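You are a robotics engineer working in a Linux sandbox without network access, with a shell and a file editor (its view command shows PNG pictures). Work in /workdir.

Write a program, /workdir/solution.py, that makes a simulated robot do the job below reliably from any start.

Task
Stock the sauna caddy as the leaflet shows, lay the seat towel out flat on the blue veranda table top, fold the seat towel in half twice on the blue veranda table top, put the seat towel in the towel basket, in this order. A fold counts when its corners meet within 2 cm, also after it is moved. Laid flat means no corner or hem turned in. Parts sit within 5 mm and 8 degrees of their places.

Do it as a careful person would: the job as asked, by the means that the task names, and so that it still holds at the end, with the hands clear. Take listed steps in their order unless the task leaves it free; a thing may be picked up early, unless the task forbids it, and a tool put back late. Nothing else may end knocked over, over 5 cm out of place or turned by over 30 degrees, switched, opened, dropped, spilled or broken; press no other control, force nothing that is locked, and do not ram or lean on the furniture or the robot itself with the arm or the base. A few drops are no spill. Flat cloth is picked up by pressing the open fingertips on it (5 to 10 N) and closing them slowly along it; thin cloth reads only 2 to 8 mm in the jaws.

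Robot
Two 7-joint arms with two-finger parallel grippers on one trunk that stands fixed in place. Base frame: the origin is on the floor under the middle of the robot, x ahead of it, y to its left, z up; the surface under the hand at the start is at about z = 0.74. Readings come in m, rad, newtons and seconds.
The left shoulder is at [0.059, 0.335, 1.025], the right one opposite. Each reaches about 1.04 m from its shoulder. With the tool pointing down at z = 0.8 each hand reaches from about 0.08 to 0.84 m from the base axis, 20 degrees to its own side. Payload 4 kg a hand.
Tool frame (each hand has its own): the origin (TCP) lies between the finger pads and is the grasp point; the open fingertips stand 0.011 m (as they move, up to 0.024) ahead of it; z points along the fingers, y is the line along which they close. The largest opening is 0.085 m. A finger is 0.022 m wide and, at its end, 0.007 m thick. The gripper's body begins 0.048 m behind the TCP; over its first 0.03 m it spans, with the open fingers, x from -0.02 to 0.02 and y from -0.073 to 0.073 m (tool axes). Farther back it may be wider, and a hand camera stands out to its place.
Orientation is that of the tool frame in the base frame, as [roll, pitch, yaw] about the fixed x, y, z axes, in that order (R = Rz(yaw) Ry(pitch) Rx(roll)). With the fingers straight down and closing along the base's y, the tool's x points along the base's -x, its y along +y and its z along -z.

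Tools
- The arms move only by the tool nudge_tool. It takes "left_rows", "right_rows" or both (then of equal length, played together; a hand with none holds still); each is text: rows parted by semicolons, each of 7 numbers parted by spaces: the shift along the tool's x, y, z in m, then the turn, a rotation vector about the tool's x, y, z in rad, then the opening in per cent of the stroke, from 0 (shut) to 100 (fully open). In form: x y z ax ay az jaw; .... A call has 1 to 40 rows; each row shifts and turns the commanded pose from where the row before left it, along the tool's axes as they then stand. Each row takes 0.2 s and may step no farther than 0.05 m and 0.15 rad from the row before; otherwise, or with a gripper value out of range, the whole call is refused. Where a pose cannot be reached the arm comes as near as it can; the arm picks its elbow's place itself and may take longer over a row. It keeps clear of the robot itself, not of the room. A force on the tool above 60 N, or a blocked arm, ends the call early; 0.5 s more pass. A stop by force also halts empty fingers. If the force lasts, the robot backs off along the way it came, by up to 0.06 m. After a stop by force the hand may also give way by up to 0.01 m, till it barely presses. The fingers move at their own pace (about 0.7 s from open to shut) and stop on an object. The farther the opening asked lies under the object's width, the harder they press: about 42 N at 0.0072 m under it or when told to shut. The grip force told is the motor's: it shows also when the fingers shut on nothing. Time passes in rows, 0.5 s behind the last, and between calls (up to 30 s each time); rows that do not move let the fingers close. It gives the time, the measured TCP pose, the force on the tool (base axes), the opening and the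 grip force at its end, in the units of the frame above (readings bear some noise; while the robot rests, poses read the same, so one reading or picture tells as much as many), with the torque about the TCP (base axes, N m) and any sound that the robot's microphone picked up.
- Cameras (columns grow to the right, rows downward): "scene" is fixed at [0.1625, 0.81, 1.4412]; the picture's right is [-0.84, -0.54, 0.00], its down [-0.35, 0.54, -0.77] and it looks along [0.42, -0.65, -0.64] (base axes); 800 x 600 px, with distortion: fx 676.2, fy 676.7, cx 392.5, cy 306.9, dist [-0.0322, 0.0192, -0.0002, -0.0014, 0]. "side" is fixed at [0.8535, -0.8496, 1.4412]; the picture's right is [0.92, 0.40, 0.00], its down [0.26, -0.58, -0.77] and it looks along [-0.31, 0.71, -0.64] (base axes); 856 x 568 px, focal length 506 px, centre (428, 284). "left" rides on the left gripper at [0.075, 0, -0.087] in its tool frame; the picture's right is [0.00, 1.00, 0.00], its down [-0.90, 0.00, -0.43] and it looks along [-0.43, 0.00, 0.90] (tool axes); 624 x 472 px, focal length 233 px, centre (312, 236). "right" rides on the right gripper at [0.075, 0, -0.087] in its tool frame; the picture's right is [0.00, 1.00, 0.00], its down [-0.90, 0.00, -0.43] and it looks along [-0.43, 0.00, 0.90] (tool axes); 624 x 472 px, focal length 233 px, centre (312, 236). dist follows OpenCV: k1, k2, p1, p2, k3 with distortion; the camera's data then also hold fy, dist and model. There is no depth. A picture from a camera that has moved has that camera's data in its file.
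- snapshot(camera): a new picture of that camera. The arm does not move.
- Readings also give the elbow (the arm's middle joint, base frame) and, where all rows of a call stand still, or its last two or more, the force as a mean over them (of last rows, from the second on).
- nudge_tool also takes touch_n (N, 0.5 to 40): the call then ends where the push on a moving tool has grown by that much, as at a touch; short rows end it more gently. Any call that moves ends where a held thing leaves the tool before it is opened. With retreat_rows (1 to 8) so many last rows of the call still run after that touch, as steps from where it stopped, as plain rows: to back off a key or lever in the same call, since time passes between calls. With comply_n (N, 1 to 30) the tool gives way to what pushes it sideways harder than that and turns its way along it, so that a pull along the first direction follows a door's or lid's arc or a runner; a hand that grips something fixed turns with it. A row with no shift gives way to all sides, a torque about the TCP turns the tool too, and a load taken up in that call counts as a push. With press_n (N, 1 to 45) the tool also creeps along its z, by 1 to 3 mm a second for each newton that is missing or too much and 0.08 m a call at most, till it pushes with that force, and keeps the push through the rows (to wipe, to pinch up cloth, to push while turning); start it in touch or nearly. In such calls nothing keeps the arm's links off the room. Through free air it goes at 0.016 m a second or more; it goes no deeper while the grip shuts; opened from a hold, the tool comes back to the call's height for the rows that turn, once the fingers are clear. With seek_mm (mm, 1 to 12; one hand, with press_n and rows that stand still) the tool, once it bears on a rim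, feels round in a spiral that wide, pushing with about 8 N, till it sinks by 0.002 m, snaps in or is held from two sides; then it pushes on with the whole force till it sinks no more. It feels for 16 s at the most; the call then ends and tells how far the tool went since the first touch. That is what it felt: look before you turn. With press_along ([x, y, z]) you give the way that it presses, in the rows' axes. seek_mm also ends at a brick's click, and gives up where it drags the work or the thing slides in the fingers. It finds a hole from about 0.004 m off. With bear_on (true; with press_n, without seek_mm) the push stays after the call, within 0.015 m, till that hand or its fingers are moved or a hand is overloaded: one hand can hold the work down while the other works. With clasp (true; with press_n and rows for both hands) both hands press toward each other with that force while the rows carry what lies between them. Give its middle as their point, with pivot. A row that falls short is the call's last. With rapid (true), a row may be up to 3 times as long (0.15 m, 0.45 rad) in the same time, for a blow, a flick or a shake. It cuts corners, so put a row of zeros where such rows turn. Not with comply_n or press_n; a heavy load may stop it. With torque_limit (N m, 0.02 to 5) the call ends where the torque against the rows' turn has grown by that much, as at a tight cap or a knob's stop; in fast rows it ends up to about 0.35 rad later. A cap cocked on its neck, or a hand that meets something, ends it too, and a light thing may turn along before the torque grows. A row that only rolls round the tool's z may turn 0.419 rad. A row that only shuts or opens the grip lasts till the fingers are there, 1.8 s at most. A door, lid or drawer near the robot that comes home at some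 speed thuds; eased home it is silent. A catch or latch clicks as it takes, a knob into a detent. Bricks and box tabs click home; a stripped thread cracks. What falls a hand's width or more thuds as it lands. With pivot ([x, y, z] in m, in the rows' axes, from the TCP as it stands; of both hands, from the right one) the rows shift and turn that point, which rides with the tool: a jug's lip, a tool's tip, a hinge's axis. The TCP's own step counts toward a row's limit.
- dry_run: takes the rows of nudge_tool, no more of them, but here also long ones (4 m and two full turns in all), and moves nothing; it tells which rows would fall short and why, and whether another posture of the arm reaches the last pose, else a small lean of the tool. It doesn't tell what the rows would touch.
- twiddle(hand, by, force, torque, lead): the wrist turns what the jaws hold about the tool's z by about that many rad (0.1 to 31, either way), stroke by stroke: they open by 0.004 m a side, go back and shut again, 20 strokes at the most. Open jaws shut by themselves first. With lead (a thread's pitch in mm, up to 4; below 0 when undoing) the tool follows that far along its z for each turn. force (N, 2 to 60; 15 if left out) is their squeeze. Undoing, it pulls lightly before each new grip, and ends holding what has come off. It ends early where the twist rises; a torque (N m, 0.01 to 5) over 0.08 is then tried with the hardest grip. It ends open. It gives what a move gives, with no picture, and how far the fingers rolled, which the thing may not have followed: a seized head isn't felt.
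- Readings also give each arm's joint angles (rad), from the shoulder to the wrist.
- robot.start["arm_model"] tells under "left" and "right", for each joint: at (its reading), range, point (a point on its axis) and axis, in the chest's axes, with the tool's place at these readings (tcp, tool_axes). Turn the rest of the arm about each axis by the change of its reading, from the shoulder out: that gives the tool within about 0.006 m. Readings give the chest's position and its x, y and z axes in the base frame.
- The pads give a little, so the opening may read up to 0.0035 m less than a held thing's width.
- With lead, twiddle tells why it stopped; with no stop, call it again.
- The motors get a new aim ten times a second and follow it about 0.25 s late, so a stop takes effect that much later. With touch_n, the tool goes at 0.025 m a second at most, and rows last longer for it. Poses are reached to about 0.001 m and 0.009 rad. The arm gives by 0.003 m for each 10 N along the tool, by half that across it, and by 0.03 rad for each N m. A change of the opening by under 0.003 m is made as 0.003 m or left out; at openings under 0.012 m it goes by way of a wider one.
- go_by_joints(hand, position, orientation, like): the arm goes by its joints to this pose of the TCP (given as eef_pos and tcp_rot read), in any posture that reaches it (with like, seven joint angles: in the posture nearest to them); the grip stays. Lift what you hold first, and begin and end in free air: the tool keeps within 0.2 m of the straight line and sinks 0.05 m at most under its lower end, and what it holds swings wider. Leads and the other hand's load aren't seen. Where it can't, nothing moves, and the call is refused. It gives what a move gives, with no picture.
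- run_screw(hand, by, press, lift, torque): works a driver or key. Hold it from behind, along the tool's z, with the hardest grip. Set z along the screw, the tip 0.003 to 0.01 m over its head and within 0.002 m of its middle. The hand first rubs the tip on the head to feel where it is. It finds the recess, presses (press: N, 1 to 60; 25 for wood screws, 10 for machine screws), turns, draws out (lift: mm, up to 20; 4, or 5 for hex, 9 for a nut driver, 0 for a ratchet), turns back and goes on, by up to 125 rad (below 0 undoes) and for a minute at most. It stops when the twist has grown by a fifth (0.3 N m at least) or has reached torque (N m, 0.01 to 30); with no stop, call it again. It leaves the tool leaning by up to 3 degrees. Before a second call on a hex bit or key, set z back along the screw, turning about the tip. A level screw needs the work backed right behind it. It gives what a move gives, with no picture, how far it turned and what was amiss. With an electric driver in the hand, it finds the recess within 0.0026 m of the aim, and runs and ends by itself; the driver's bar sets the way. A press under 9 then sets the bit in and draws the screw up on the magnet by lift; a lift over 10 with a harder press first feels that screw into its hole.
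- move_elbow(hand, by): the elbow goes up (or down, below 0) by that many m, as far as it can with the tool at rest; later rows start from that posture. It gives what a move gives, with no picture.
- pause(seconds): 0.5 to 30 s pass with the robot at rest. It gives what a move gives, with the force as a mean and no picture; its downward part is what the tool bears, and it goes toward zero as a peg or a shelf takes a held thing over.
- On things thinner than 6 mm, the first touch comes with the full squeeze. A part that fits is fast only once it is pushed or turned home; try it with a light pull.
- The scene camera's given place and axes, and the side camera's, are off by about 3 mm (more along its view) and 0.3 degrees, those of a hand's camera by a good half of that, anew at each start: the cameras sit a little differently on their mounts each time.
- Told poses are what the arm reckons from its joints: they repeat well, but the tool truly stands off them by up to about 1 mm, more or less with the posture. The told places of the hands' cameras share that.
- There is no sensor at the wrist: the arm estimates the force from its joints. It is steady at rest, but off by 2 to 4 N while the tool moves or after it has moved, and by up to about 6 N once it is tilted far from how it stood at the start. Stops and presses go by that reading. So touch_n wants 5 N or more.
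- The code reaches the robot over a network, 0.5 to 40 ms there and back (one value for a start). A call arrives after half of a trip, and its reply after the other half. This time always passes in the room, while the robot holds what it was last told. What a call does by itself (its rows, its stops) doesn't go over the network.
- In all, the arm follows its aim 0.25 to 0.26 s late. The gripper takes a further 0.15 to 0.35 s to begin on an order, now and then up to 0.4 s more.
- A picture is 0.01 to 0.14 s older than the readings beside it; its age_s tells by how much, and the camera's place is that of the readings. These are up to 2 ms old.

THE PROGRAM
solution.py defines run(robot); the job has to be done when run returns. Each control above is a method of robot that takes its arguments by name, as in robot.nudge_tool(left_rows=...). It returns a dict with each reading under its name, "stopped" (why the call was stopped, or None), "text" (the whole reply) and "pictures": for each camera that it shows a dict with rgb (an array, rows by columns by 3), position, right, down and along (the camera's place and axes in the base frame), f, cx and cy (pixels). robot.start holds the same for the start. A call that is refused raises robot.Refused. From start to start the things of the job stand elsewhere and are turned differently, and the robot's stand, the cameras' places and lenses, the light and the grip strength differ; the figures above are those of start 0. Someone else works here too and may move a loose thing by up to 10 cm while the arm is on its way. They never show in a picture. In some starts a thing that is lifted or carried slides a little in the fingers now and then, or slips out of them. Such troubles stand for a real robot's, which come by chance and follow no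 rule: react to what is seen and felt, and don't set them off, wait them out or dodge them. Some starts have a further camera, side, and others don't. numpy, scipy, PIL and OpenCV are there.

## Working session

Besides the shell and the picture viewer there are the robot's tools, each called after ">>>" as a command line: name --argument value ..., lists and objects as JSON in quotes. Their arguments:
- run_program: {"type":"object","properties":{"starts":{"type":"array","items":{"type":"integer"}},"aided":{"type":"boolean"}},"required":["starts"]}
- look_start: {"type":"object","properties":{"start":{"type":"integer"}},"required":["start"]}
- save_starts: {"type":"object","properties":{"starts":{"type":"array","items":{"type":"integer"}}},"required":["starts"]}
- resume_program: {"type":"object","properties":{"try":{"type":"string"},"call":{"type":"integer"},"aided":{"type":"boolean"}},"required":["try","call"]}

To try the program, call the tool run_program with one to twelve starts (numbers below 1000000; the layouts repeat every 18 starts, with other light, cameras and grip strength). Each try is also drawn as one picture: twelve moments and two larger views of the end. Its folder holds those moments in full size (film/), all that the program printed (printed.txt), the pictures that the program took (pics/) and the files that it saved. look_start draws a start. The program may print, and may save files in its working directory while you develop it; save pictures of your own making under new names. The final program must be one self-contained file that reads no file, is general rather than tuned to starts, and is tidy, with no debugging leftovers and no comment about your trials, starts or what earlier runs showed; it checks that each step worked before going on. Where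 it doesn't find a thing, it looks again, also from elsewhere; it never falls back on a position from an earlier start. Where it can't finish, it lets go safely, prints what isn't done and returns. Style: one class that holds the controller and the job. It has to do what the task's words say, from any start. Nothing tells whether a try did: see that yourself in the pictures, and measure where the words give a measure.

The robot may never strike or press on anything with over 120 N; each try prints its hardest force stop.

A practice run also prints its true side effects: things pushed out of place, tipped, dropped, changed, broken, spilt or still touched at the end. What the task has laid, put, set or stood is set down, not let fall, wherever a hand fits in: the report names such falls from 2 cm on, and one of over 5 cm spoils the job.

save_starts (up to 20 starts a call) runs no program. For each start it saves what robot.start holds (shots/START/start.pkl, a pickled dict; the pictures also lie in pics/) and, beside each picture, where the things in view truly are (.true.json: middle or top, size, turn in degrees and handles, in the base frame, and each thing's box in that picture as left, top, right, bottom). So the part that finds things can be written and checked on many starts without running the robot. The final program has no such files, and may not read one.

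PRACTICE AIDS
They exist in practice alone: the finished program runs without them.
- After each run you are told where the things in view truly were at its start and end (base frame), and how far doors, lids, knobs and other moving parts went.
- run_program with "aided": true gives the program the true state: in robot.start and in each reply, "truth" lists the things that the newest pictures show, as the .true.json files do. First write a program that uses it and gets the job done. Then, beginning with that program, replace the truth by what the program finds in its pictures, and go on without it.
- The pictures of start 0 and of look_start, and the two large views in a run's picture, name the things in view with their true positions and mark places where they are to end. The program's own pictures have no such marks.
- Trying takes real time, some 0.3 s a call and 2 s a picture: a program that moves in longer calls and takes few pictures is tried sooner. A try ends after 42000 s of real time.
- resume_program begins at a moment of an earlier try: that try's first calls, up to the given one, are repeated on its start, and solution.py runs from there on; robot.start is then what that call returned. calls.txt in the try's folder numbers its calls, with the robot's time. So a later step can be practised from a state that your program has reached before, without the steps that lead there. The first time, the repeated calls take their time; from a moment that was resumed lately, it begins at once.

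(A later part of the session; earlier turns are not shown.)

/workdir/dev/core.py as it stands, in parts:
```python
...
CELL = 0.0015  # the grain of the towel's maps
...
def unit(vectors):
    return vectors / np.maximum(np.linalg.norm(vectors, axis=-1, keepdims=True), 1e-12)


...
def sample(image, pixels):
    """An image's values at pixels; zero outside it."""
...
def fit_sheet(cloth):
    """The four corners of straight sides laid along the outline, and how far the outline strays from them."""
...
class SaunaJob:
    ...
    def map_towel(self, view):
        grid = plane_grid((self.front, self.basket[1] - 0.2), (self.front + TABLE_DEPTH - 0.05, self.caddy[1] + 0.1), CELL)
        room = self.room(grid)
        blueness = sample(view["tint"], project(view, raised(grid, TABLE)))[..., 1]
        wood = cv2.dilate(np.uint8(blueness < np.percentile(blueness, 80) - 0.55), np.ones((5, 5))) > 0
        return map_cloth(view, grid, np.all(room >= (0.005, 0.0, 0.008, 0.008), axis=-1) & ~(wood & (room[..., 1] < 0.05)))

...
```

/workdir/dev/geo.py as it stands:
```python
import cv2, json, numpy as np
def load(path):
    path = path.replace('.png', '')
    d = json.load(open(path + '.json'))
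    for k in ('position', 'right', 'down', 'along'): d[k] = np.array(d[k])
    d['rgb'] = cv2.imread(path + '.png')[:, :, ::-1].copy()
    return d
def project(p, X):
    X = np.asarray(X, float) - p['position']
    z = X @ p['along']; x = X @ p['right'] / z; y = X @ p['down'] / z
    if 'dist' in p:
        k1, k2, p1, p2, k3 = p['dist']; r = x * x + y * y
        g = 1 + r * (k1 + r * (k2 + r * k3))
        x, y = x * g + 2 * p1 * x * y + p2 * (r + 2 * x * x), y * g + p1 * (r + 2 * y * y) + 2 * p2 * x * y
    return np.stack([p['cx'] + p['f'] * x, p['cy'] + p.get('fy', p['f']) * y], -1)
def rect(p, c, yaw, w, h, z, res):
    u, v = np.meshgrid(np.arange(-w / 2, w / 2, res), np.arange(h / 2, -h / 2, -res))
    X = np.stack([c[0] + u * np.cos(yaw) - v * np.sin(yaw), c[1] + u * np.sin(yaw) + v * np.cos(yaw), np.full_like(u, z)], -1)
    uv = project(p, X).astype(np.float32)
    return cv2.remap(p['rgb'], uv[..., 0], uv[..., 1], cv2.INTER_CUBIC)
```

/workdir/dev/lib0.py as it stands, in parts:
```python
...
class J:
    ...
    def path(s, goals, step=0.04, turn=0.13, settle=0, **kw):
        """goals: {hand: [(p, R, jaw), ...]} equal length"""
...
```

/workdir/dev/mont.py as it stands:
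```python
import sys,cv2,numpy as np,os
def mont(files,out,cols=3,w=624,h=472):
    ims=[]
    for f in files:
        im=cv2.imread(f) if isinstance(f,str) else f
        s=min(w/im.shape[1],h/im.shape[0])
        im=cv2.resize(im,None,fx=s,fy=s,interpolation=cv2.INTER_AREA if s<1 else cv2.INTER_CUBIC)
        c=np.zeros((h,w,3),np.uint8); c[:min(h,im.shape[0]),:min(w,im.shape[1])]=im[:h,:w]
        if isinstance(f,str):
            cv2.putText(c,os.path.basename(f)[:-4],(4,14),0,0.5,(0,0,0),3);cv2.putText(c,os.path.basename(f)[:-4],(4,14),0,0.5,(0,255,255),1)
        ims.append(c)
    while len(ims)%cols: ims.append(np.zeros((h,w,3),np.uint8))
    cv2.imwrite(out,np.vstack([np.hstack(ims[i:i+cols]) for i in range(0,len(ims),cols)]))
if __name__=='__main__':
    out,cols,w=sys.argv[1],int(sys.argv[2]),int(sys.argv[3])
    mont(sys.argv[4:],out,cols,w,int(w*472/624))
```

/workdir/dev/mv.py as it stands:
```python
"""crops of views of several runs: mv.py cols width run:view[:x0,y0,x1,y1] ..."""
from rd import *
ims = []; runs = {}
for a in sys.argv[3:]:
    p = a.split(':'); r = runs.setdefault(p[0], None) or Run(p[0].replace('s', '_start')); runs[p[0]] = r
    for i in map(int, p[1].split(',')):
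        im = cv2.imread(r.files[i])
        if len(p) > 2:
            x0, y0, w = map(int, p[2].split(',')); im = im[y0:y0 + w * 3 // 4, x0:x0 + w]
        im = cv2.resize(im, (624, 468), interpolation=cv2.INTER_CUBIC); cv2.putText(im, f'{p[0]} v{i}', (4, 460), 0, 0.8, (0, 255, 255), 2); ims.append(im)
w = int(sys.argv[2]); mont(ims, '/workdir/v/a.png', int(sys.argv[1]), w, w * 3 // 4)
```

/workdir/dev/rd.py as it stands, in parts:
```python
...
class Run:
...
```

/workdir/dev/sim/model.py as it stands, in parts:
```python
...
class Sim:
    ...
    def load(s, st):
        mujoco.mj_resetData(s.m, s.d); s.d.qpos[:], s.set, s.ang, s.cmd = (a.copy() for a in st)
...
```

```bash
cd /workdir && ls runs | tail -32; for d in runs/141_*; do echo "== $d"; grep -E "scooped \[|slip|lean|==|sheet|STEP|inside" $d/log.txt | cut -c1-150 | tail -22; done
```

```text
127_start88
128_start58
129_start58
130_start58
131_start74
132_start83
133_start58
134_start58
135_start58
136_start58
137_start58
138_start58
139_start58
140_start58
141_start101
141_start105
141_start106
141_start107
141_start90
141_start92
141_start93
141_start95
141_start98
141_start99
142_start58
143_start58
144_start58
145_start58
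146_start58
147_start58
148_start58
149_start58
== runs/141_start101
== runs/141_start105
[370 v84 t732 r1700] lean 1.0 [0.0017, 0.0019] [ 0.6619 -0.0082  0.0114  1.5197  0.3907 -0.55    0.3     0.    ]
[387 v89 t750 r1733] == half [4. 8.]
[387 v89 t750 r1733] sheet [ 7.  2.  6. -0.] stray 4.6 area 1.038
[387 v89 t750 r1733] STEP turn -0.12560000000000013
[398 v90 t779 r1777] sheet [8. 3. 8. 1.] stray 4.6 area 1.049
[399 v90 t779 r1778] == half [4. 7.]
[399 v90 t779 r1778] STEP fold 2
[410 v92 t805 r1829] scooped [0.0036, 0.0108] None
[411 v92 t805 r1830] C scooped [[385, -55, 50], [784, -52, 6], [789, -47, 4], [388, -56, 40]] 0.791
[417 v96 t810 r1854] slip [[-3.0, -1.0], [0.0, -1.0]] spare [ -7. -10.] free [184. 184.]
[421 v98 t814 r1873] slip [[0.0, -1.0], [0.0, -1.0]] spare [-2.  -2.5] free [174. 171.]
[422 v98 t817 r1881] lean 0.75 [0.0036, 0.0108] [ 0.7498 -0.1268  0.0138  1.5735  0.1292 -0.4125  0.2625  0.    ]
[442 v103 t862 r1934] == quarter 47
[442 v103 t862 r1934] sheet [2. 5. 8. 5.] stray 13.9 area 1.065
[442 v103 t862 r1934] STEP stow
[453 v105 t887 r1982] == moved 33
[453 v105 t887 r1982] sheet [2. 8. 6. 6.] stray 14.8 area 1.064
[464 v107 t915 r2041] scooped [0.0067, 0.0055] None
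[465 v107 t915 r2042] C scooped [[373, -70, 66], [382, -66, 45], [390, -76, 19], [381, -81, 56]] 0.808
[488 v116 t948 r2143] == stowed 21
[488 v116 t948 r2143] sheet [ 17.   8. -35.  22.] stray 18.1 area 1.033
[488 v116 t948 r2143] inside [[-125.0, -92.0], [99.0, 99.0]]
== runs/141_start106
[377 v91 t703 r1445] slip [[1.0, -3.0], [-2.0, -3.0]] spare [-3.5 -6. ] free [145. 146.]
[378 v91 t705 r1454] lean 1.0 [0.0019, 0.0019] [ 0.5273  0.0121  0.0114  1.5723  0.3897 -0.55    0.3    -0.    ]
[395 v96 t722 r1487] == half [ 3. 10.]
[395 v96 t722 r1487] sheet [11.  4.  5.  0.] stray 4.1 area 1.045
[395 v96 t722 r1487] STEP turn -0.03560000000000007
[406 v97 t751 r1534] sheet [12.  5.  4.  1.] stray 4.7 area 1.049
[407 v97 t751 r1535] == half [ 2. 10.]
[407 v97 t751 r1535] STEP fold 2
[418 v99 t777 r1578] scooped [0.0024, 0.0053] None
[419 v99 t777 r1578] C scooped [[237, 43, 35], [638, 33, 0], [637, 34, 2], [235, 39, 42]] 0.787
[425 v103 t782 r1608] slip [[-3.0, -10.0], [-6.0, -10.0]] spare [-2.  -5.5] free [184. 184.]
[426 v103 t784 r1619] lean 0.0 [0.0024, 0.0053] [ 0.6086 -0.0446  0.0138  1.5526  0.1291 -0.      0.15   -0.    ]
[442 v108 t804 r1660] == quarter 14
[442 v108 t804 r1660] sheet [6. 3. 6. 5.] stray 7.5 area 1.068
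[442 v108 t804 r1660] STEP stow
[453 v110 t830 r1710] == moved 12
[453 v110 t830 r1710] sheet [11.  7.  7.  2.] stray 9.0 area 1.086
[464 v112 t856 r1771] scooped [0.0067, 0.0041] None
[465 v112 t856 r1772] C scooped [[235, -75, 44], [235, -79, 35], [236, -80, 34], [231, -78, 46]] 0.79
[488 v121 t886 r1891] == stowed 12
[488 v121 t886 r1891] sheet [12.  9.  6. -0.] stray 6.1 area 1.083
[488 v121 t886 r1891] inside [[-109.0, -87.0], [122.0, 91.0]]
== runs/141_start107
[780 v168 t1548 r3149] == half [ 9. 14.]
[780 v168 t1548 r3149] sheet [ 9.  1. 13.  3.] stray 4.9 area 1.051
[780 v168 t1548 r3149] STEP turn 0.03310000000000004
[791 v169 t1577 r3205] sheet [ 7. -0.  7.  2.] stray 9.0 area 1.031
[792 v169 t1577 r3206] == half [ 8. 13.]
[792 v169 t1577 r3206] STEP fold 2
[803 v171 t1602 r3254] scooped [0.0023, 0.0023] None
[804 v171 t1602 r3255] C scooped [[287, 112, 37], [689, 111, 8], [698, 111, 10], [288, 113, 38]] 0.779
[810 v175 t1607 r3282] slip [[9.0, -1.0], [5.0, -1.0]] spare [11. -1.] free [184. 184.]
[814 v177 t1611 r3307] slip [[-1.0, -0.0], [0.0, -0.0]] spare [  0. -12.] free [197. 185.]
[818 v179 t1615 r3329] slip [[0.0, 1.0], [1.0, 1.0]] spare [ -1.  -10.5] free [195. 171.]
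[819 v179 t1618 r3340] lean 1.0 [0.0023, 0.0023] [ 0.6698  0.0335  0.0138  1.4116  0.1291 -0.55    0.3     0.    ]
[837 v184 t1641 r3380] == quarter 13
[837 v184 t1641 r3380] sheet [-6. 10.  6.  7.] stray 4.0 area 1.067
[837 v184 t1641 r3380] STEP stow
[848 v186 t1666 r3429] == moved 12
[848 v186 t1666 r3429] sheet [ 8.  5. -8. 10.] stray 4.8 area 1.062
[859 v188 t1692 r3486] scooped [0.0042, 0.0046] None
[860 v188 t1692 r3487] C scooped [[286, -87, 45], [287, -77, 33], [286, -73, 39], [282, -86, 44]] 0.786
[884 v197 t1722 r3582] == stowed 16
[884 v197 t1722 r3582] sheet [-2.  4.  4. 11.] stray 3.5 area 1.062
[884 v197 t1722 r3582] inside [[-94.0, -89.0], [125.0, 88.0]]
== runs/141_start90
[423 v99 t798 r1552] lean 1.0 [0.0015, 0.0021] [ 0.6825 -0.003   0.0114  1.588   0.3929 -0.55    0.3     0.    ]
[441 v104 t819 r1587] == half [5. 9.]
[441 v104 t819 r1587] sheet [9. 3. 4. 2.] stray 4.8 area 1.043
[441 v104 t819 r1587] STEP turn -0.06280000000000006
[452 v105 t849 r1632] sheet [7. 0. 5. 2.] stray 5.1 area 1.031
[453 v105 t849 r1633] == half [ 5. 10.]
[453 v105 t849 r1633] STEP fold 2
[464 v107 t874 r1681] scooped [0.0025, 0.0025] None
[465 v107 t874 r1682] C scooped [[387, 13, 37], [787, 27, 6], [795, 27, 0], [388, 14, 32]] 0.778
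[471 v111 t879 r1707] slip [[4.0, 7.0], [9.0, 7.0]] spare [5. 8.] free [184. 184.]
[475 v113 t883 r1729] slip [[0.0, -1.0], [-1.0, -1.0]] spare [-5. -4.] free [192. 195.]
[476 v113 t886 r1740] lean 1.0 [0.0025, 0.0025] [ 0.7784 -0.0563  0.0138  1.6136  0.1292 -0.55    0.3    -0.    ]
[496 v118 t927 r1789] == quarter 16
[496 v118 t927 r1789] sheet [3. 1. 1. 3.] stray 5.5 area 1.036
[496 v118 t927 r1789] STEP stow
[507 v120 t953 r1836] == moved 16
[507 v120 t953 r1836] sheet [9. 6. 7. 3.] stray 5.0 area 1.082
[518 v122 t980 r1892] scooped [0.004, 0.0072] None
[519 v122 t980 r1893] C scooped [[381, -80, 37], [389, -80, 32], [388, -79, 33], [386, -81, 46]] 0.79
[542 v131 t1010 r2000] == stowed 14
[542 v131 t1010 r2000] sheet [8. 9. 9. 8.] stray 6.8 area 1.108
[542 v131 t1010 r2000] inside [[-108.0, -86.0], [120.0, 99.0]]
== runs/141_start92
[363 v82 t702 r1575] lean 1.0 [0.0014, 0.0022] [ 0.5176  0.028   0.0114  1.5405  0.3868 -0.55    0.3     0.    ]
[380 v87 t720 r1608] == half [ 5. 12.]
[380 v87 t720 r1608] sheet [ 5.  2. 13.  2.] stray 5.0 area 1.043
[380 v87 t720 r1608] STEP turn -0.03560000000000007
[391 v88 t748 r1649] sheet [10.  5.  8.  1.] stray 5.9 area 1.045
[392 v88 t748 r1650] == half [ 5. 14.]
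[392 v88 t748 r1650] STEP fold 2
[403 v90 t776 r1697] scooped [0.0029, 0.0029] None
[404 v90 t776 r1698] C scooped [[237, 42, 32], [638, 47, 17], [639, 33, 19], [238, 36, 34]] 0.777
[410 v94 t781 r1726] slip [[6.0, -8.0], [11.0, -8.0]] spare [ 14.5 -20. ] free [184. 184.]
[414 v96 t785 r1747] slip [[0.0, 0.0], [1.0, 0.0]] spare [8. 4.] free [197. 163.]
[415 v96 t788 r1758] lean 0.5 [0.0029, 0.0029] [ 0.618  -0.0407  0.0138  1.3981  0.1292 -0.275   0.225   0.    ]
[432 v101 t808 r1794] == quarter 23
[432 v101 t808 r1794] sheet [ 8. 15.  1.  6.] stray 8.1 area 1.103
[432 v101 t808 r1794] STEP stow
[443 v103 t834 r1838] == moved 23
[443 v103 t834 r1838] sheet [ 4.  4.  5. 14.] stray 12.9 area 1.086
[454 v105 t861 r1886] scooped [0.005, 0.005] None
[455 v105 t861 r1887] C scooped [[233, -62, 52], [235, -87, 38], [234, -71, 42], [232, -61, 52]] 0.793
[478 v114 t892 r1982] == stowed 25
[478 v114 t892 r1982] sheet [ 4.  1.  0. 13.] stray 8.4 area 1.066
[478 v114 t892 r1982] inside [[-108.0, -90.0], [118.0, 98.0]]
== runs/141_start93
[525 v125 t950 r2122] slip [[1.0, -1.0], [-1.0, -1.0]] spare [-4.5 -3.5] free [146. 146.]
[526 v125 t952 r2131] lean 1.0 [0.0016, 0.0019] [ 0.5767  0.0849  0.0114  1.5674  0.392  -0.55    0.3    -0.    ]
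[543 v130 t969 r2166] == half [ 4. 13.]
[543 v130 t969 r2166] sheet [10.  3.  3.  2.] stray 4.1 area 1.039
[543 v130 t969 r2166] STEP turn 0.0
[554 v131 t998 r2206] sheet [11.  3.  3.  3.] stray 3.7 area 1.04
[555 v131 t998 r2207] == half [ 4. 13.]
[555 v131 t998 r2207] STEP fold 2
[566 v133 t1024 r2252] scooped [0.0029, 0.0032] None
[567 v133 t1024 r2253] C scooped [[284, 84, 36], [690, 76, 0], [686, 78, 2], [286, 79, 35]] 0.79
[573 v137 t1028 r2280] slip [[0.0, -7.0], [1.0, -7.0]] spare [-5. -2.] free [184. 184.]
[574 v137 t1031 r2289] lean 1.0 [0.0029, 0.0032] [ 0.6617 -0.0035  0.0138  1.5769  0.1292 -0.55    0.3     0.    ]
[591 v142 t1052 r2328] == quarter 12
[591 v142 t1052 r2328] sheet [ 5.  6. -0.  5.] stray 8.8 area 1.061
[591 v142 t1052 r2328] STEP stow
[602 v144 t1077 r2369] == moved 11
[602 v144 t1077 r2369] sheet [5. 6. 8. 7.] stray 7.8 area 1.086
[613 v146 t1105 r2422] scooped [0.004, 0.0103] None
[614 v146 t1105 r2423] C scooped [[292, -93, 36], [280, -77, 27], [280, -80, 29], [278, -84, 33]] 0.796
[637 v155 t1135 r2531] == stowed 33
[637 v155 t1135 r2531] sheet [7. 5. 2. 3.] stray 10.0 area 1.058
[637 v155 t1135 r2531] inside [[-121.0, -93.0], [103.0, 96.0]]
== runs/141_start95
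[396 v92 t727 r1534] slip [[0.0, -0.0], [0.0, -0.0]] spare [-4.5 -7.5] free [137. 136.]
[397 v92 t729 r1545] lean 1.0 [0.0016, 0.0019] [ 0.6184  0.0351  0.0114  1.5699  0.3908 -0.55    0.3     0.    ]
[414 v97 t747 r1581] == half [4. 7.]
[414 v97 t747 r1581] sheet [9. 2. 3. 1.] stray 3.9 area 1.035
[414 v97 t747 r1581] STEP turn -0.09500000000000011
[425 v98 t776 r1625] sheet [12.  4.  5.  1.] stray 4.9 area 1.046
[426 v98 t776 r1626] == half [4. 8.]
[426 v98 t776 r1626] STEP fold 2
[437 v100 t804 r1676] scooped [0.0024, 0.0024] None
[438 v100 t804 r1677] C scooped [[742, -11, 0], [334, -16, 39], [334, -21, 44], [734, -10, 1]] 0.785
[444 v104 t809 r1704] slip [[4.0, -1.0], [4.0, -1.0]] spare [-1.  -6.5] free [184. 184.]
[445 v104 t811 r1715] lean 1.0 [0.0029, 0.0024] [ 0.7159 -0.0942  0.0138  1.5678  0.1291 -0.55    0.3    -0.    ]
[462 v109 t834 r1755] == quarter 14
[462 v109 t834 r1755] sheet [5. 8. 6. 4.] stray 5.1 area 1.076
[462 v109 t834 r1755] STEP stow
[473 v111 t859 r1810] == moved 15
[473 v111 t859 r1810] sheet [1. 3. 1. 8.] stray 6.2 area 1.05
[484 v113 t887 r1864] scooped [0.004, 0.0048] None
[485 v113 t887 r1865] C scooped [[338, -76, 24], [333, -76, 51], [331, -69, 55], [332, -71, 48]] 0.796
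[508 v122 t917 r1965] == stowed 16
[508 v122 t917 r1965] sheet [1. 6. 2. 6.] stray 6.3 area 1.057
[508 v122 t917 r1965] inside [[-111.0, -104.0], [122.0, 89.0]]
== runs/141_start98
[380 v93 t708 r1421] == half [2. 6.]
[380 v93 t708 r1421] sheet [7. 3. 6. 1.] stray 4.7 area 1.042
[380 v93 t708 r1421] STEP turn -0.0644000000000001
[391 v94 t735 r1472] sheet [7. 5. 4. 0.] stray 7.5 area 1.036
[392 v94 t735 r1473] == half [3. 5.]
[392 v94 t735 r1473] STEP fold 2
[403 v96 t762 r1520] scooped [0.0029, 0.0116] None
[404 v96 t762 r1522] C scooped [[694, 11, 0], [284, 16, 37], [284, 15, 42], [692, 11, 2]] 0.794
[410 v100 t767 r1549] slip [[4.0, -7.0], [-1.0, -7.0]] spare [ -3.5 -10. ] free [184. 184.]
[414 v102 t771 r1571] slip [[0.0, 0.0], [-0.0, 0.0]] spare [ -2.  -11.5] free [178. 171.]
[418 v104 t776 r1594] slip [[0.0, -1.0], [0.0, -1.0]] spare [ 5. -9.] free [173. 157.]
[419 v104 t778 r1605] lean 0.75 [0.0029, 0.0029] [ 0.6434 -0.07    0.0138  1.4362  0.1292 -0.4125  0.2625  0.    ]
[436 v109 t801 r1648] == quarter 15
[436 v109 t801 r1648] sheet [ 4. 12.  1.  5.] stray 7.2 area 1.075
[436 v109 t801 r1648] STEP stow
[447 v111 t825 r1693] == moved 15
[447 v111 t825 r1693] sheet [ 1.  2. -3.  7.] stray 7.9 area 1.042
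[458 v113 t851 r1755] scooped [0.0043, 0.0043] None
[459 v113 t851 r1756] C scooped [[283, -74, 37], [286, -80, 38], [285, -83, 37], [284, -75, 36]] 0.779
[484 v122 t886 r1881] == stowed 17
[484 v122 t886 r1881] sheet [-1.  4.  0.  8.] stray 10.1 area 1.048
[484 v122 t886 r1881] inside [[-101.0, -87.0], [118.0, 90.0]]
== runs/141_start99
```

```bash
cd /workdir/dev && cat sp.py; cat res.py; sed -n 120,200p devjob.py; python3 mv.py 4 380 141s93:155 141s92:114 141s105:116 141s106:121 141s107:197 141s90:131 141s95:122 141s98:122
```

```text
"""outline errors against true spread"""
import sys, glob, re
rows = []
for d in sorted(sum((glob.glob(f'/workdir/runs/{a}_*') for a in sys.argv[2:]), [])):
    L = open(d + '/log.txt').read().split('\n')
    for i, l in enumerate(L):
        m = re.search(r'== (\w+) (.*)', l)
        if m and m[1] in sys.argv[1].split(','):
            sh = [x for x in L[i - 2:i + 3] if ' sheet ' in x]
            if sh: rows.append((m[1], max(map(float, re.findall(r'\d+', m[2]))), d[-11:-8] + d[-3:], m[2], sh[0].split('sheet ')[1], L[i - 1].split('] ', 1)[1].split(' ', 2)[2].replace(', ', ',') if m[1] != 'half' else ''))
for r in sorted(rows): print(*r[2:])
"""set a job up for a resumed try"""
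from devjob import *
import re
class R(Dev):
    DEPTH=0.002; INSET=0.012; GAP=0.04; ROUNDS=6; FOLD_GAP=0.04
    def restore(s, run):
        log = open(f'/workdir/runs/{run}/log.txt').read(); f = lambda t: np.array(t.split(), float)
        m = re.findall(r'calibrated \[(.*?)\] \S+ \[(.*?)\]', log)[-1]
        s.caddy = f(m[0]); s.mount['left'] = f(m[1]) / 1000
        s.leaflet = f(re.findall(r'leaflet \[(.*?)\]', log)[-1]); s.basket = f(re.findall(r'basket \[(.*?)\]', log)[-1])
        s.front = float(re.findall(r'front ([\d.]+)', log)[-1]); s.site = f(re.findall(r'site \[(.*?)\]', log)[-1])
        s.stocked = list(PARTS)
        s.note('calibrated', s.caddy, 1, s.mount['left'] * 1000); s.note('leaflet', s.leaflet); s.note('front', s.front, 'basket', s.basket); s.note('site', s.site); s.note('STOCKED')
        for h in SIDE:
            s.goal[h] = s.goal[h]._replace(yaw=s.wrist_yaw(h, s.goal[h], s.goal[h].yaw)[0])
    def truth(s):
        return (s.things('seat towel') or [None])[0]
    def tell(s, tag):
        t = s.truth()
        if t: s.note('T', tag, 'open', t['lies_open'], 'top', t['top_z'], t['own_corners'])
    def true_corners(s, tag=None):
        s.robot.snapshot(camera='scene')
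        c = np.array(s.truth()['own_corners'])
        if tag: s.note('C', tag, np.round((c - (0, 0, 0.741)) * 1000).astype(int).tolist(), s.truth()['top_z'])
        return c
    def peek(s, *hands):
        for h in hands: s.look(h)
    def side(s, place, way=(0.0, 1.0), hand='right', lean=0.55, lift=0.05):
        way = np.array(way); old = s.goal[hand]
        yaw = s.wrist_yaw(hand, place, bearing(way))[0]
        s.go(hand, s.leaning(hand, place, 0.13, yaw, STROKE), s.leaning(hand, place, lift, yaw, STROKE, lean * way), rest=2); s.look(hand)
        s.go(hand, s.leaning(hand, place, 0.13, yaw, STROKE))
    def scene(s):
        s.robot.snapshot(camera='scene')
def guard(fn, cls=R):
    def run(robot):
        j = cls(robot)
        try: fn(j)
        except Exception: j.note(traceback.format_exc())
        finally: j.save()
    return run
```

View /workdir/dev/v/a.png

```text
The path /workdir/dev/v/a.png does not exist. Please provide a valid path.
```

View /workdir/v/a.png

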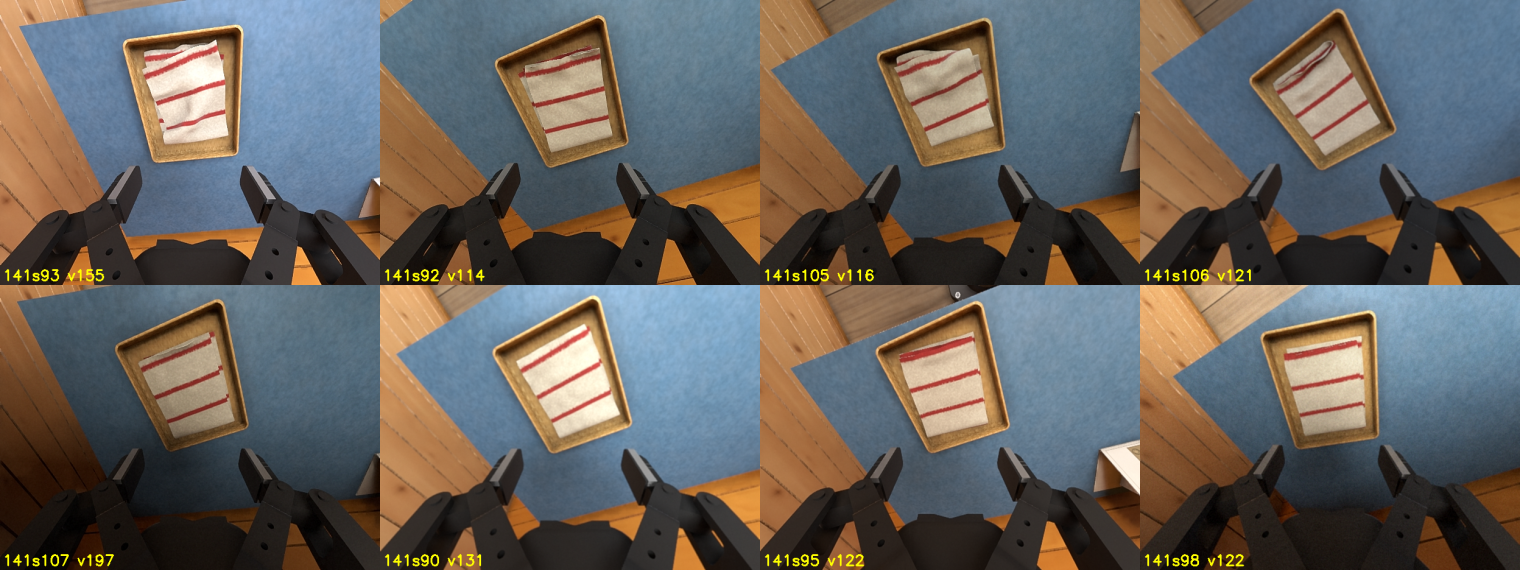

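```bash
cd /workdir/dev && cat rd.py | head -40; cat lib0.py | head -60; python3 sp.py quarter,moved,stowed 117 118 119 120 121 122 123 124 125 126 127 128 129 130 131 132 133 134 135 136 137 138 139 140 141 | cut -c1-170
```

```text
"""reading runs"""
import sys, glob, pickle, os
sys.path.insert(0, '/workdir/dev')
from core import *
import geo
from mont import mont
np.set_printoptions(suppress=True, linewidth=200, precision=4)
class _R: pass
def job(cls=SaunaJob):
    r = _R(); r.start = pickle.load(open('/workdir/shots/0/start.pkl', 'rb')); return cls(r)
class Run:
    def __init__(s, d, cls=SaunaJob):
        s.d = d if os.path.isdir(d) else glob.glob('/workdir/runs/' + d)[0]
        s.meta = pickle.load(open(s.d + '/views.pkl', 'rb'))
        s.files = [f for f in sorted(glob.glob(s.d + '/pics/*.png'), key=lambda f: int(os.path.basename(f).split('_')[0])) if not os.path.basename(f).startswith('000') and ('left' in f[-10:] or 'right' in f[-10:])]
        s.files = s.files[len(s.files) - len(s.meta):]
        s.j = job(cls)
    def view(s, i):
        m = s.meta[i]; s.j.mount[m['hand']] = m['mount']
        v = s.j.make_view(m['hand'], geo.load(s.files[i]), m['tool'], m['gap']); v['meta'] = m
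        return v
    def bgr(s, i):
        im = cv2.imread(s.files[i]); cv2.putText(im, f'v{i}', (4, 460), 0, 0.8, (0, 255, 255), 2); return im
if __name__ == '__main__':
    r = Run(sys.argv[1]); cols = int(sys.argv[2]); w = int(sys.argv[3]); idx = []
    for a in sys.argv[4:]:
        idx += list(range(int(a.split(':')[0]), min(len(r.meta), int(a.split(':')[1])))) if ':' in a else [int(a)]
    mont([r.bgr(i) for i in idx], '/workdir/v/a.png', cols, w, int(w * 472 / 624))
import os, time, json, pickle
import numpy as np
from scipy.spatial.transform import Rotation as Rot

def down(yaw, pitch=0.0, roll=0.0):
    """pitch>0: fingers lean toward the tool's heading (away from camera side)"""
    base = np.diag([-1.0, 1.0, -1.0])
    return Rot.from_euler('z', yaw).as_matrix() @ Rot.from_euler('y', -pitch).as_matrix() @ Rot.from_euler('x', roll).as_matrix() @ base

class J:
    def __init__(s, robot):
        s.r = robot; s.st = robot.start
        s.jaw = {h: (100 * min(1, s.st[h + '_gripper_width'] / 0.085) if s.st[h + '_finger_force'] < 5 else 0) for h in ('left', 'right')}
        s.truth = robot.start.get('truth')
    def pose(s, h):
        return np.array(s.st[h+'_eef_pos']), Rot.from_euler('xyz', s.st[h+'_tcp_rot']).as_matrix()
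    def path(s, goals, step=0.04, turn=0.13, settle=0, **kw):
        """goals: {hand: [(p, R, jaw), ...]} equal length"""
        hands = list(goals)
        cur = {h: s.pose(h) for h in hands}
        rows = {h: [] for h in hands}
        for k in range(len(goals[hands[0]])):
            n = 1; tg = {}
            for h in hands:
                g = goals[h][k]
                p = cur[h][0] if g[0] is None else np.array(g[0], float)
                R = cur[h][1] if len(g) < 2 or g[1] is None else g[1]
                if len(g) > 2 and g[2] is not None: s.jaw[h] = g[2]
                tg[h] = (p, R)
                n = max(n, int(np.ceil(np.linalg.norm(p - cur[h][0]) / step)), int(np.ceil(Rot.from_matrix(cur[h][1].T @ R).magnitude() / turn)))
            for h in hands:
                p0, R = cur[h]; w = Rot.from_matrix(R.T @ tg[h][1]).as_rotvec()
                for i in range(n):
                    d = R.T @ (tg[h][0] - p0) / n
                    rows[h].append(' '.join(f'{v:.5f}' for v in [*d, *(w / n)]) + f' {s.jaw[h]:.1f}')
                    R = R @ Rot.from_rotvec(w / n).as_matrix()
                cur[h] = tg[h]
        for h in hands: rows[h] += [f'0 0 0 0 0 0 {s.jaw[h]:.1f}'] * settle
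        t = time.time(); t0 = s.st['t']
        for i in range(0, len(rows[hands[0]]), 40):
            s.st = s.r.nudge_tool(**{h + '_rows': '; '.join(rows[h][i:i + 40]) for h in hands}, **kw)
            if s.st['stopped']: break
        for h in hands:
            q, Q = s.pose(h)
            print(h, 'at', q, 'err', np.round(q - cur[h][0], 4), round(Rot.from_matrix(Q.T @ cur[h][1]).magnitude(), 4), 'F', s.st[h+'_ft_force'], 'w', s.st[h+'_gripper_width'], s.st[h+'_finger_force'], 'q', s.st[h+'_joint angles'], (s.st['stopped'] or '')[:110], 't', s.st['t'], 'dt', round(s.st['t'] - t0, 1), 'real', round(time.time() - t, 1))
        for l in s.st['text'].split('\n'):
            if 'reach' in l or 'sound' in l or 'heard' in l: print('   !!', l)
        return s.st
    def go(s, h, p, R=None, jaw=None, **kw):
        return s.path({h: [(p, R, jaw)]}, **kw)
    def snap(s, c):
        r = s.r.snapshot(camera=c)
        if 'truth' in r: s.truth = r['truth']
        return r['pictures'][c]
    def thing(s, name):
        return [t for t in s.truth if t['name'] == name]
127t78 9 [ 3.  5.  4. 10.] stray 7.2 area 1.076 [[273,-85,4],[268,-78,0],[266,-81,2],[270,-84,2]] 0.755
141t93 11 [5. 6. 8. 7.] stray 7.8 area 1.086 [[329,-88,7],[325,-80,0],[329,-81,1],[327,-84,0]] 0.762
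41_106 12 [11.  7.  7.  2.] stray 9.0 area 1.086 [[279,-81,8],[279,-79,0],[281,-81,1],[271,-77,0]] 0.764
41_107 12 [ 8.  5. -8. 10.] stray 4.8 area 1.062 [[324,-86,3],[329,-77,1],[322,-74,2],[319,-85,1]] 0.76
125t58 15 [10.  5.  6.  3.] stray 4.0 area 1.08 [[318,-81,3],[330,-81,2],[333,-82,1],[329,-80,7]] 0.764
127t80 15 [11.  5.  2.  6.] stray 5.7 area 1.082 [[319,-82,10],[329,-89,7],[327,-88,5],[330,-74,9]] 0.761
127t84 15 [ 4.  8.  6. 10.] stray 5.3 area 1.092 [[278,-82,13],[268,-78,2],[269,-80,7],[274,-77,7]] 0.757
130t58 15 [-5.  3. 14.  4.] stray 16.1 area 1.05 [[335,-96,8],[341,-87,4],[336,-83,0],[340,-89,12]] 0.763
141t95 15 [1. 3. 1. 8.] stray 6.2 area 1.05 [[371,-81,0],[380,-88,10],[374,-82,14],[378,-83,1]] 0.755
141t98 15 [ 1.  2. -3.  7.] stray 7.9 area 1.042 [[316,-79,0],[330,-83,5],[323,-84,4],[318,-78,2]] 0.757
141t90 16 [9. 6. 7. 3.] stray 5.0 area 1.082 [[420,-85,1],[436,-85,3],[429,-83,0],[430,-87,7]] 0.764
141t93 17 [4. 5. 4. 9.] stray 7.9 area 1.074 [[326,-84,16],[322,-78,0],[320,-79,2],[329,-75,3]] 0.757
127t81 18 [-1.  0.  5. 10.] stray 10.6 area 1.055 [[366,-72,8],[375,-87,13],[369,-86,0],[374,-73,9]] 0.755
127t73 19 [10.  3. 12. 12.] stray 7.7 area 1.111 [[376,-88,5],[373,-73,17],[375,-71,15],[376,-78,0]] 0.759
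140t58 20 [15.  6.  3.  2.] stray 4.1 area 1.081 [[313,-82,4],[333,-84,3],[332,-81,0],[327,-80,9]] 0.761
127t87 22 [11.  7.  5.  0.] stray 7.9 area 1.074 [[435,-84,17],[437,-73,5],[440,-84,8],[418,-79,7]] 0.773
141t92 23 [ 4.  4.  5. 14.] stray 12.9 area 1.086 [[273,-75,11],[276,-92,4],[273,-76,9],[268,-70,9]] 0.771
138t58 26 [13.  9.  8.  1.] stray 4.4 area 1.098 [[335,-83,9],[317,-74,4],[321,-82,0],[341,-78,15]] 0.761
126t58 28 [15.  3. 12.  5.] stray 4.9 area 1.105 [[311,-84,0],[336,-77,2],[339,-79,0],[320,-73,5]] 0.757
127t72 33 [15.  6. 19. 14.] stray 17.8 area 1.154 [[433,-89,7],[444,-74,0],[441,-79,2],[413,-83,8]] 0.768
41_105 33 [2. 8. 6. 6.] stray 14.8 area 1.064 [[452,-80,31],[435,-74,6],[431,-78,5],[449,-85,25]] 0.772
127t77 37 [ 1.  3.  9. 20.] stray 6.5 area 1.11 [[373,-88,3],[369,-67,4],[378,-68,0],[373,-52,14]] 0.763
127t75 42 [12. 19. 21. 21.] stray 7.6 area 1.218 [[338,-56,4],[312,-50,0],[321,-92,0],[324,-70,6]] 0.762
127t88 43 [27.  3. 12. 11.] stray 11.7 area 1.145 [[256,-73,11],[297,-85,1],[291,-81,0],[279,-71,18]] 0.764
123t58 153 [ 2.  4.  4. 13.] stray 8.4 area 1.081 [[335,7,5],[385,-58,2],[328,85,0],[332,71,0]] 0.769
127t78 8 [ 2. 10.  3.  5.] stray 5.9 area 1.07 [[632,86,4],[636,79,0],[639,82,2],[635,86,2]] 0.756
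141t93 12 [ 5.  6. -0.  5.] stray 8.8 area 1.061 [[686,87,8],[689,78,0],[686,79,1],[688,83,0]] 0.762
127t84 13 [1. 9. 0. 7.] stray 5.3 area 1.065 [[632,72,14],[639,68,3],[640,70,8],[634,68,8]] 0.756
135t58 13 [ 3.  4. -2.  1.] stray 4.0 area 1.036 [[692,88,5],[686,85,3],[690,80,0],[682,81,10]] 0.764
41_107 13 [-6. 10.  6.  7.] stray 4.0 area 1.067 [[703,119,3],[698,110,2],[705,107,2],[709,117,1]] 0.762
127t80 14 [-1.  5.  8.  3.] stray 5.6 area 1.06 [[701,40,12],[692,47,9],[695,46,7],[690,33,9]] 0.762
141t95 14 [5. 8. 6. 4.] stray 5.1 area 1.076 [[751,-17,0],[743,-10,9],[749,-16,14],[744,-15,1]] 0.758
41_106 14 [6. 3. 6. 5.] stray 7.5 area 1.068 [[634,40,9],[637,37,0],[635,38,1],[644,35,0]] 0.764
125t58 15 [4. 3. 4. 1.] stray 5.2 area 1.051 [[706,83,2],[693,84,2],[691,84,1],[694,82,7]] 0.765
130t58 15 [13.  2. -9.  2.] stray 15.3 area 1.032 [[680,82,8],[675,73,4],[679,69,0],[674,75,11]] 0.762
137t58 15 [1. 4. 2. 2.] stray 2.1 area 1.041 [[701,80,8],[695,81,5],[698,77,0],[686,79,8]] 0.757
141t98 15 [ 4. 12.  1.  5.] stray 7.2 area 1.075 [[695,11,0],[682,15,7],[688,16,8],[693,11,2]] 0.758
124t58 16 [5. 7. 7. 5.] stray 6.9 area 1.079 [[702,-76,0],[703,-75,2],[697,-78,4],[702,-63,0]] 0.759
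127t81 16 [ 3. 11.  2.  2.] stray 9.9 area 1.066 [[746,67,7],[738,81,12],[743,80,0],[737,68,8]] 0.759
141t90 16 [3. 1. 1. 3.] stray 5.5 area 1.036 [[807,28,1],[791,28,4],[797,26,0],[797,31,7]] 0.764
141t93 17 [4. 9. 2. 4.] stray 2.7 area 1.071 [[687,87,16],[690,81,0],[693,81,2],[684,77,3]] 0.757
127t73 18 [ 9. 14.  7.  3.] stray 9.3 area 1.111 [[742,17,7],[745,3,18],[743,1,16],[742,8,0]] 0.766
140t58 19 [1. 1. 8. 5.] stray 5.0 area 1.056 [[712,81,3],[693,83,4],[694,79,0],[699,78,11]] 0.762
127t87 22 [8. 5. 5. 6.] stray 6.8 area 1.076 [[785,-3,20],[784,-17,7],[781,-6,10],[803,-10,11]] 0.773
133t58 23 [-0.  0. -0.  4.] stray 9.1 area 1.025 [[704,72,1],[685,84,4],[689,80,2],[685,80,13]] 0.769
141t92 23 [ 8. 15.  1.  6.] stray 8.1 area 1.103 [[647,36,11],[645,52,5],[647,36,10],[652,30,10]] 0.771
134t58 24 [0. 1. 9. 5.] stray 8.6 area 1.047 [[709,80,0],[685,83,4],[689,79,0],[696,78,7]] 0.76
122t58 26 [6. 9. 6. 7.] stray 11.7 area 1.088 [[691,-80,2],[710,-62,0],[706,-73,2],[694,-80,0]] 0.762
126t58 28 [14.  3. 11.  2.] stray 4.6 area 1.095 [[711,82,0],[686,76,2],[683,77,0],[701,71,5]] 0.758
138t58 28 [8. 2. 8. 6.] stray 6.8 area 1.081 [[703,82,10],[722,74,4],[718,82,1],[696,77,16]] 0.761
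127t72 34 [16. 14. 20.  3.] stray 16.7 area 1.144 [[793,38,6],[783,26,0],[786,31,1],[815,35,8]] 0.768
127t77 37 [ 8. 21. -0.  4.] stray 6.5 area 1.107 [[738,35,4],[743,14,4],[734,14,0],[740,-1,14]] 0.763
139t58 37 [12. 11. 19.  1.] stray 13.5 area 1.121 [[723,91,6],[687,84,1],[691,80,0],[709,86,8]] 0.758
127t75 42 [17. 21. -2. 15.] stray 4.2 area 1.166 [[673,54,4],[698,47,0],[690,89,0],[687,67,6]] 0.763
127t88 42 [15. 10. 20.  4.] stray 16.0 area 1.129 [[660,78,11],[620,90,1],[625,85,0],[637,76,18]] 0.764
41_105 47 [2. 5. 8. 5.] stray 13.9 area 1.065 [[762,-48,44],[783,-50,6],[788,-46,4],[762,-40,30]] 0.785
127t84 49 [ -1.   4.   8. -12.] stray 20.6 area 0.998 [[635,43,3],[610,60,5],[622,91,0],[639,65,0]] 0.769
128t58 99 [-36.  11.   1.  -0.] stray 14.0 area 0.951 [[624,79,3],[625,78,1],[628,75,0],[546,20,12]] 0.78
123t58 153 [ 2. 13.  4.  3.] stray 13.6 area 1.078 [[694,-4,5],[647,63,2],[699,-81,0],[695,-68,0]] 0.769
117t58 194 [ 8. 17. -2. 23.] stray 18.8 area 1.146 [[372,-183,0],[320,-145,1],[321,-151,0],[462,-17,7]] 0.77
127t78 12 [-2.  4. -7.  6.] stray 5.5 area 1.024 [[451,-485,8],[442,-479,5],[440,-479,6],[448,-484,7]] 0.762
130t58 12 [ 10.   5. -24.   0.] stray 13.5 area 0.989 [[345,-433,5],[355,-425,7],[352,-427,5],[351,-433,9]] 0.778
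41_106 12 [12.  9.  6. -0.] stray 6.1 area 1.083 [[367,-507,15],[367,-511,5],[368,-511,7],[360,-509,5]] 0.767
127t81 14 [-5.  5. -1.  7.] stray 10.5 area 1.033 [[379,-408,12],[383,-421,14],[378,-420,7],[383,-408,13]] 0.761
141t90 14 [8. 9. 9. 8.] stray 6.8 area 1.108 [[492,-503,13],[497,-498,9],[492,-496,5],[499,-503,15]] 0.766
127t80 15 [16.  7.  3.  4.] stray 6.0 area 1.099 [[327,-459,13],[337,-471,11],[336,-469,9],[340,-459,13]] 0.767
141t95 16 [1. 6. 2. 6.] stray 6.3 area 1.057 [[372,-432,5],[381,-438,18],[375,-434,20],[377,-435,7]] 0.761
41_107 16 [-2.  4.  4. 11.] stray 3.5 area 1.062 [[410,-389,9],[406,-378,7],[401,-375,8],[407,-389,5]] 0.763
141t98 17 [-1.  4.  0.  8.] stray 10.1 area 1.048 [[345,-467,5],[356,-479,11],[350,-477,10],[347,-467,7]] 0.764
140t58 19 [ 5.  6.  7. -0.] stray 4.6 area 1.067 [[364,-428,8],[372,-429,9],[371,-428,5],[371,-428,24]] 0.769
127t73 21 [ -6.   6. -27.   7.] stray 14.9 area 0.972 [[506,-526,6],[491,-512,12],[494,-512,13],[507,-518,5]] 0.776
41_105 21 [ 17.   8. -35.  22.] stray 18.1 area 1.033 [[459,-465,17],[474,-461,20],[473,-462,5],[472,-479,18]] 0.78
127t72 23 [12.  7. -4. 13.] stray 11.4 area 1.089 [[492,-504,11],[510,-490,5],[511,-495,9],[500,-489,5]] 0.774
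127t84 24 [ 1.  9. -3. 13.] stray 13.0 area 1.08 [[408,-498,11],[385,-490,13],[406,-495,6],[406,-494,8]] 0.765
126t58 25 [ 8. 10. -6. -9.] stray 9.5 area 1.027 [[375,-429,8],[379,-428,7],[377,-432,5],[357,-417,9]] 0.776
141t92 25 [ 4.  1.  0. 13.] stray 8.4 area 1.066 [[406,-463,14],[410,-485,8],[406,-468,12],[403,-461,12]] 0.766
127t87 29 [-6.  5. -3.  4.] stray 5.7 area 1.02 [[464,-463,14],[452,-457,8],[479,-468,12],[457,-464,9]] 0.773
138t58 29 [14.  7. 13.  3.] stray 7.6 area 1.109 [[380,-434,14],[360,-418,12],[359,-421,5],[384,-432,15]] 0.761
141t93 33 [7. 5. 2. 3.] stray 10.0 area 1.058 [[376,-371,8],[356,-357,5],[358,-357,8],[345,-359,5]] 0.78
127t88 34 [11.  4. 14.  7.] stray 12.2 area 1.105 [[362,-495,5],[376,-508,10],[374,-504,9],[345,-493,14]] 0.768
127t77 41 [-2.  3.  4. 18.] stray 5.8 area 1.083 [[359,-437,9],[355,-417,5],[362,-421,5],[360,-398,23]] 0.766
127t75 125 [ 8. 17. 12. 20.] stray 5.9 area 1.177 [[365,-328,9],[391,-240,5],[335,-352,5],[353,-338,8]] 0.774
```

```bash
cd /workdir/dev && cat > nt.py <<'EOF'
"""neatness measure against the true spread"""
from rd import *
import re
rows = []; ims = []
for d in sorted(sum((glob.glob(f'/workdir/runs/{a}_*') for a in sys.argv[1:]), [])):
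    log = open(d + '/log.txt').read(); f = lambda t: np.array(t.split(), float)
    hits = re.findall(r'\[\d+ v(\d+) .*?== (quarter|moved|stowed) (\d+)', log)
    if not hits: continue
    r = Run(d); s = r.j
    m = re.findall(r'calibrated \[(.*?)\] \S+ \[(.*?)\]', log)[-1]
    s.caddy = f(m[0]); s.leaflet = f(re.findall(r'leaflet \[(.*?)\]', log)[-1]); s.basket = f(re.findall(r'basket \[(.*?)\]', log)[-1])
    s.front = float(re.findall(r'front ([\d.]+)', log)[-1])
    for v, tag, sp in hits:
        view = r.view(int(v)); cloth = s.map_towel(view)
        t = [t for t in view['meta']['truth'] if t['name'] == 'seat towel'][0]
        rows.append((tag, int(sp), os.path.basename(d).replace('_start', 's'), int(v), cloth, np.array(t['own_corners']), view['origin']))
pickle.dump(rows, open('nt.pkl', 'wb'))
EOF
time python3 nt.py 122 124 125 126 127 130 133 134 135 137 138 139 140 141
cat > nt2.py <<'EOF'
from rd import *
rows = pickle.load(open('nt.pkl', 'rb'))
for tag, sp, name, v, cloth, true, eye in sorted(rows, key=lambda r: (r[0], r[1])):
    corners, stray = fit_sheet(cloth)
    k = np.linalg.norm(corners - true[:, :2].mean(0), axis=1).argmin()
    a, b = corners[k - 1] - corners[k], corners[(k + 1) % 4] - corners[k]
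    if np.linalg.norm(a) < np.linalg.norm(b): a, b = b, a
    L, W = np.linalg.norm(a), np.linalg.norm(b); a, b = unit(a), unit(b)
    depth = np.arange(-0.03, 0.06, 0.001); out = []
    for off in np.arange(0.015, 0.06, 0.004):
        pts = corners[k] + off * b + depth[:, None] * a
        red = sample(cloth.red, ((pts - cloth.origin) / CELL)[..., ::-1]) > 0.5
        ins = np.array([cv2.pointPolygonTest(np.float32(cloth.outline), tuple(map(float, p)), False) >= 0 for p in pts])
        out.append((depth[red].max() if red.any() else 0.06) - depth[ins].min())
    print(tag, sp, name, v, 'setback', np.round(1000 * np.array(out)).astype(int)[::2], 'L', round(1000 * L - 215), 'W', round(1000 * W - 165), 'stray', round(1000 * stray))
EOF
python3 nt2.py
```

```text
Traceback (most recent call last):
  File "/workdir/dev/nt.py", line 2, in <module>
    from rd import *
  File "/workdir/dev/rd.py", line 4, in <module>
    from core import *
  File "/workdir/dev/core.py", line 8, in <module>
    from scipy.optimize import least_squares
  File "scipy/linalg/_cythonized_array_utils.pyx", line 11, in init scipy.linalg._cythonized_array_utils
  File "/workdir/dev/nt.py", line 9, in <module>
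    r = Run(d); s = r.j
        ^^^
NameError: name 'Run' is not defined

real	0m0.339s
user	0m0.465s
sys	0m0.048s
```

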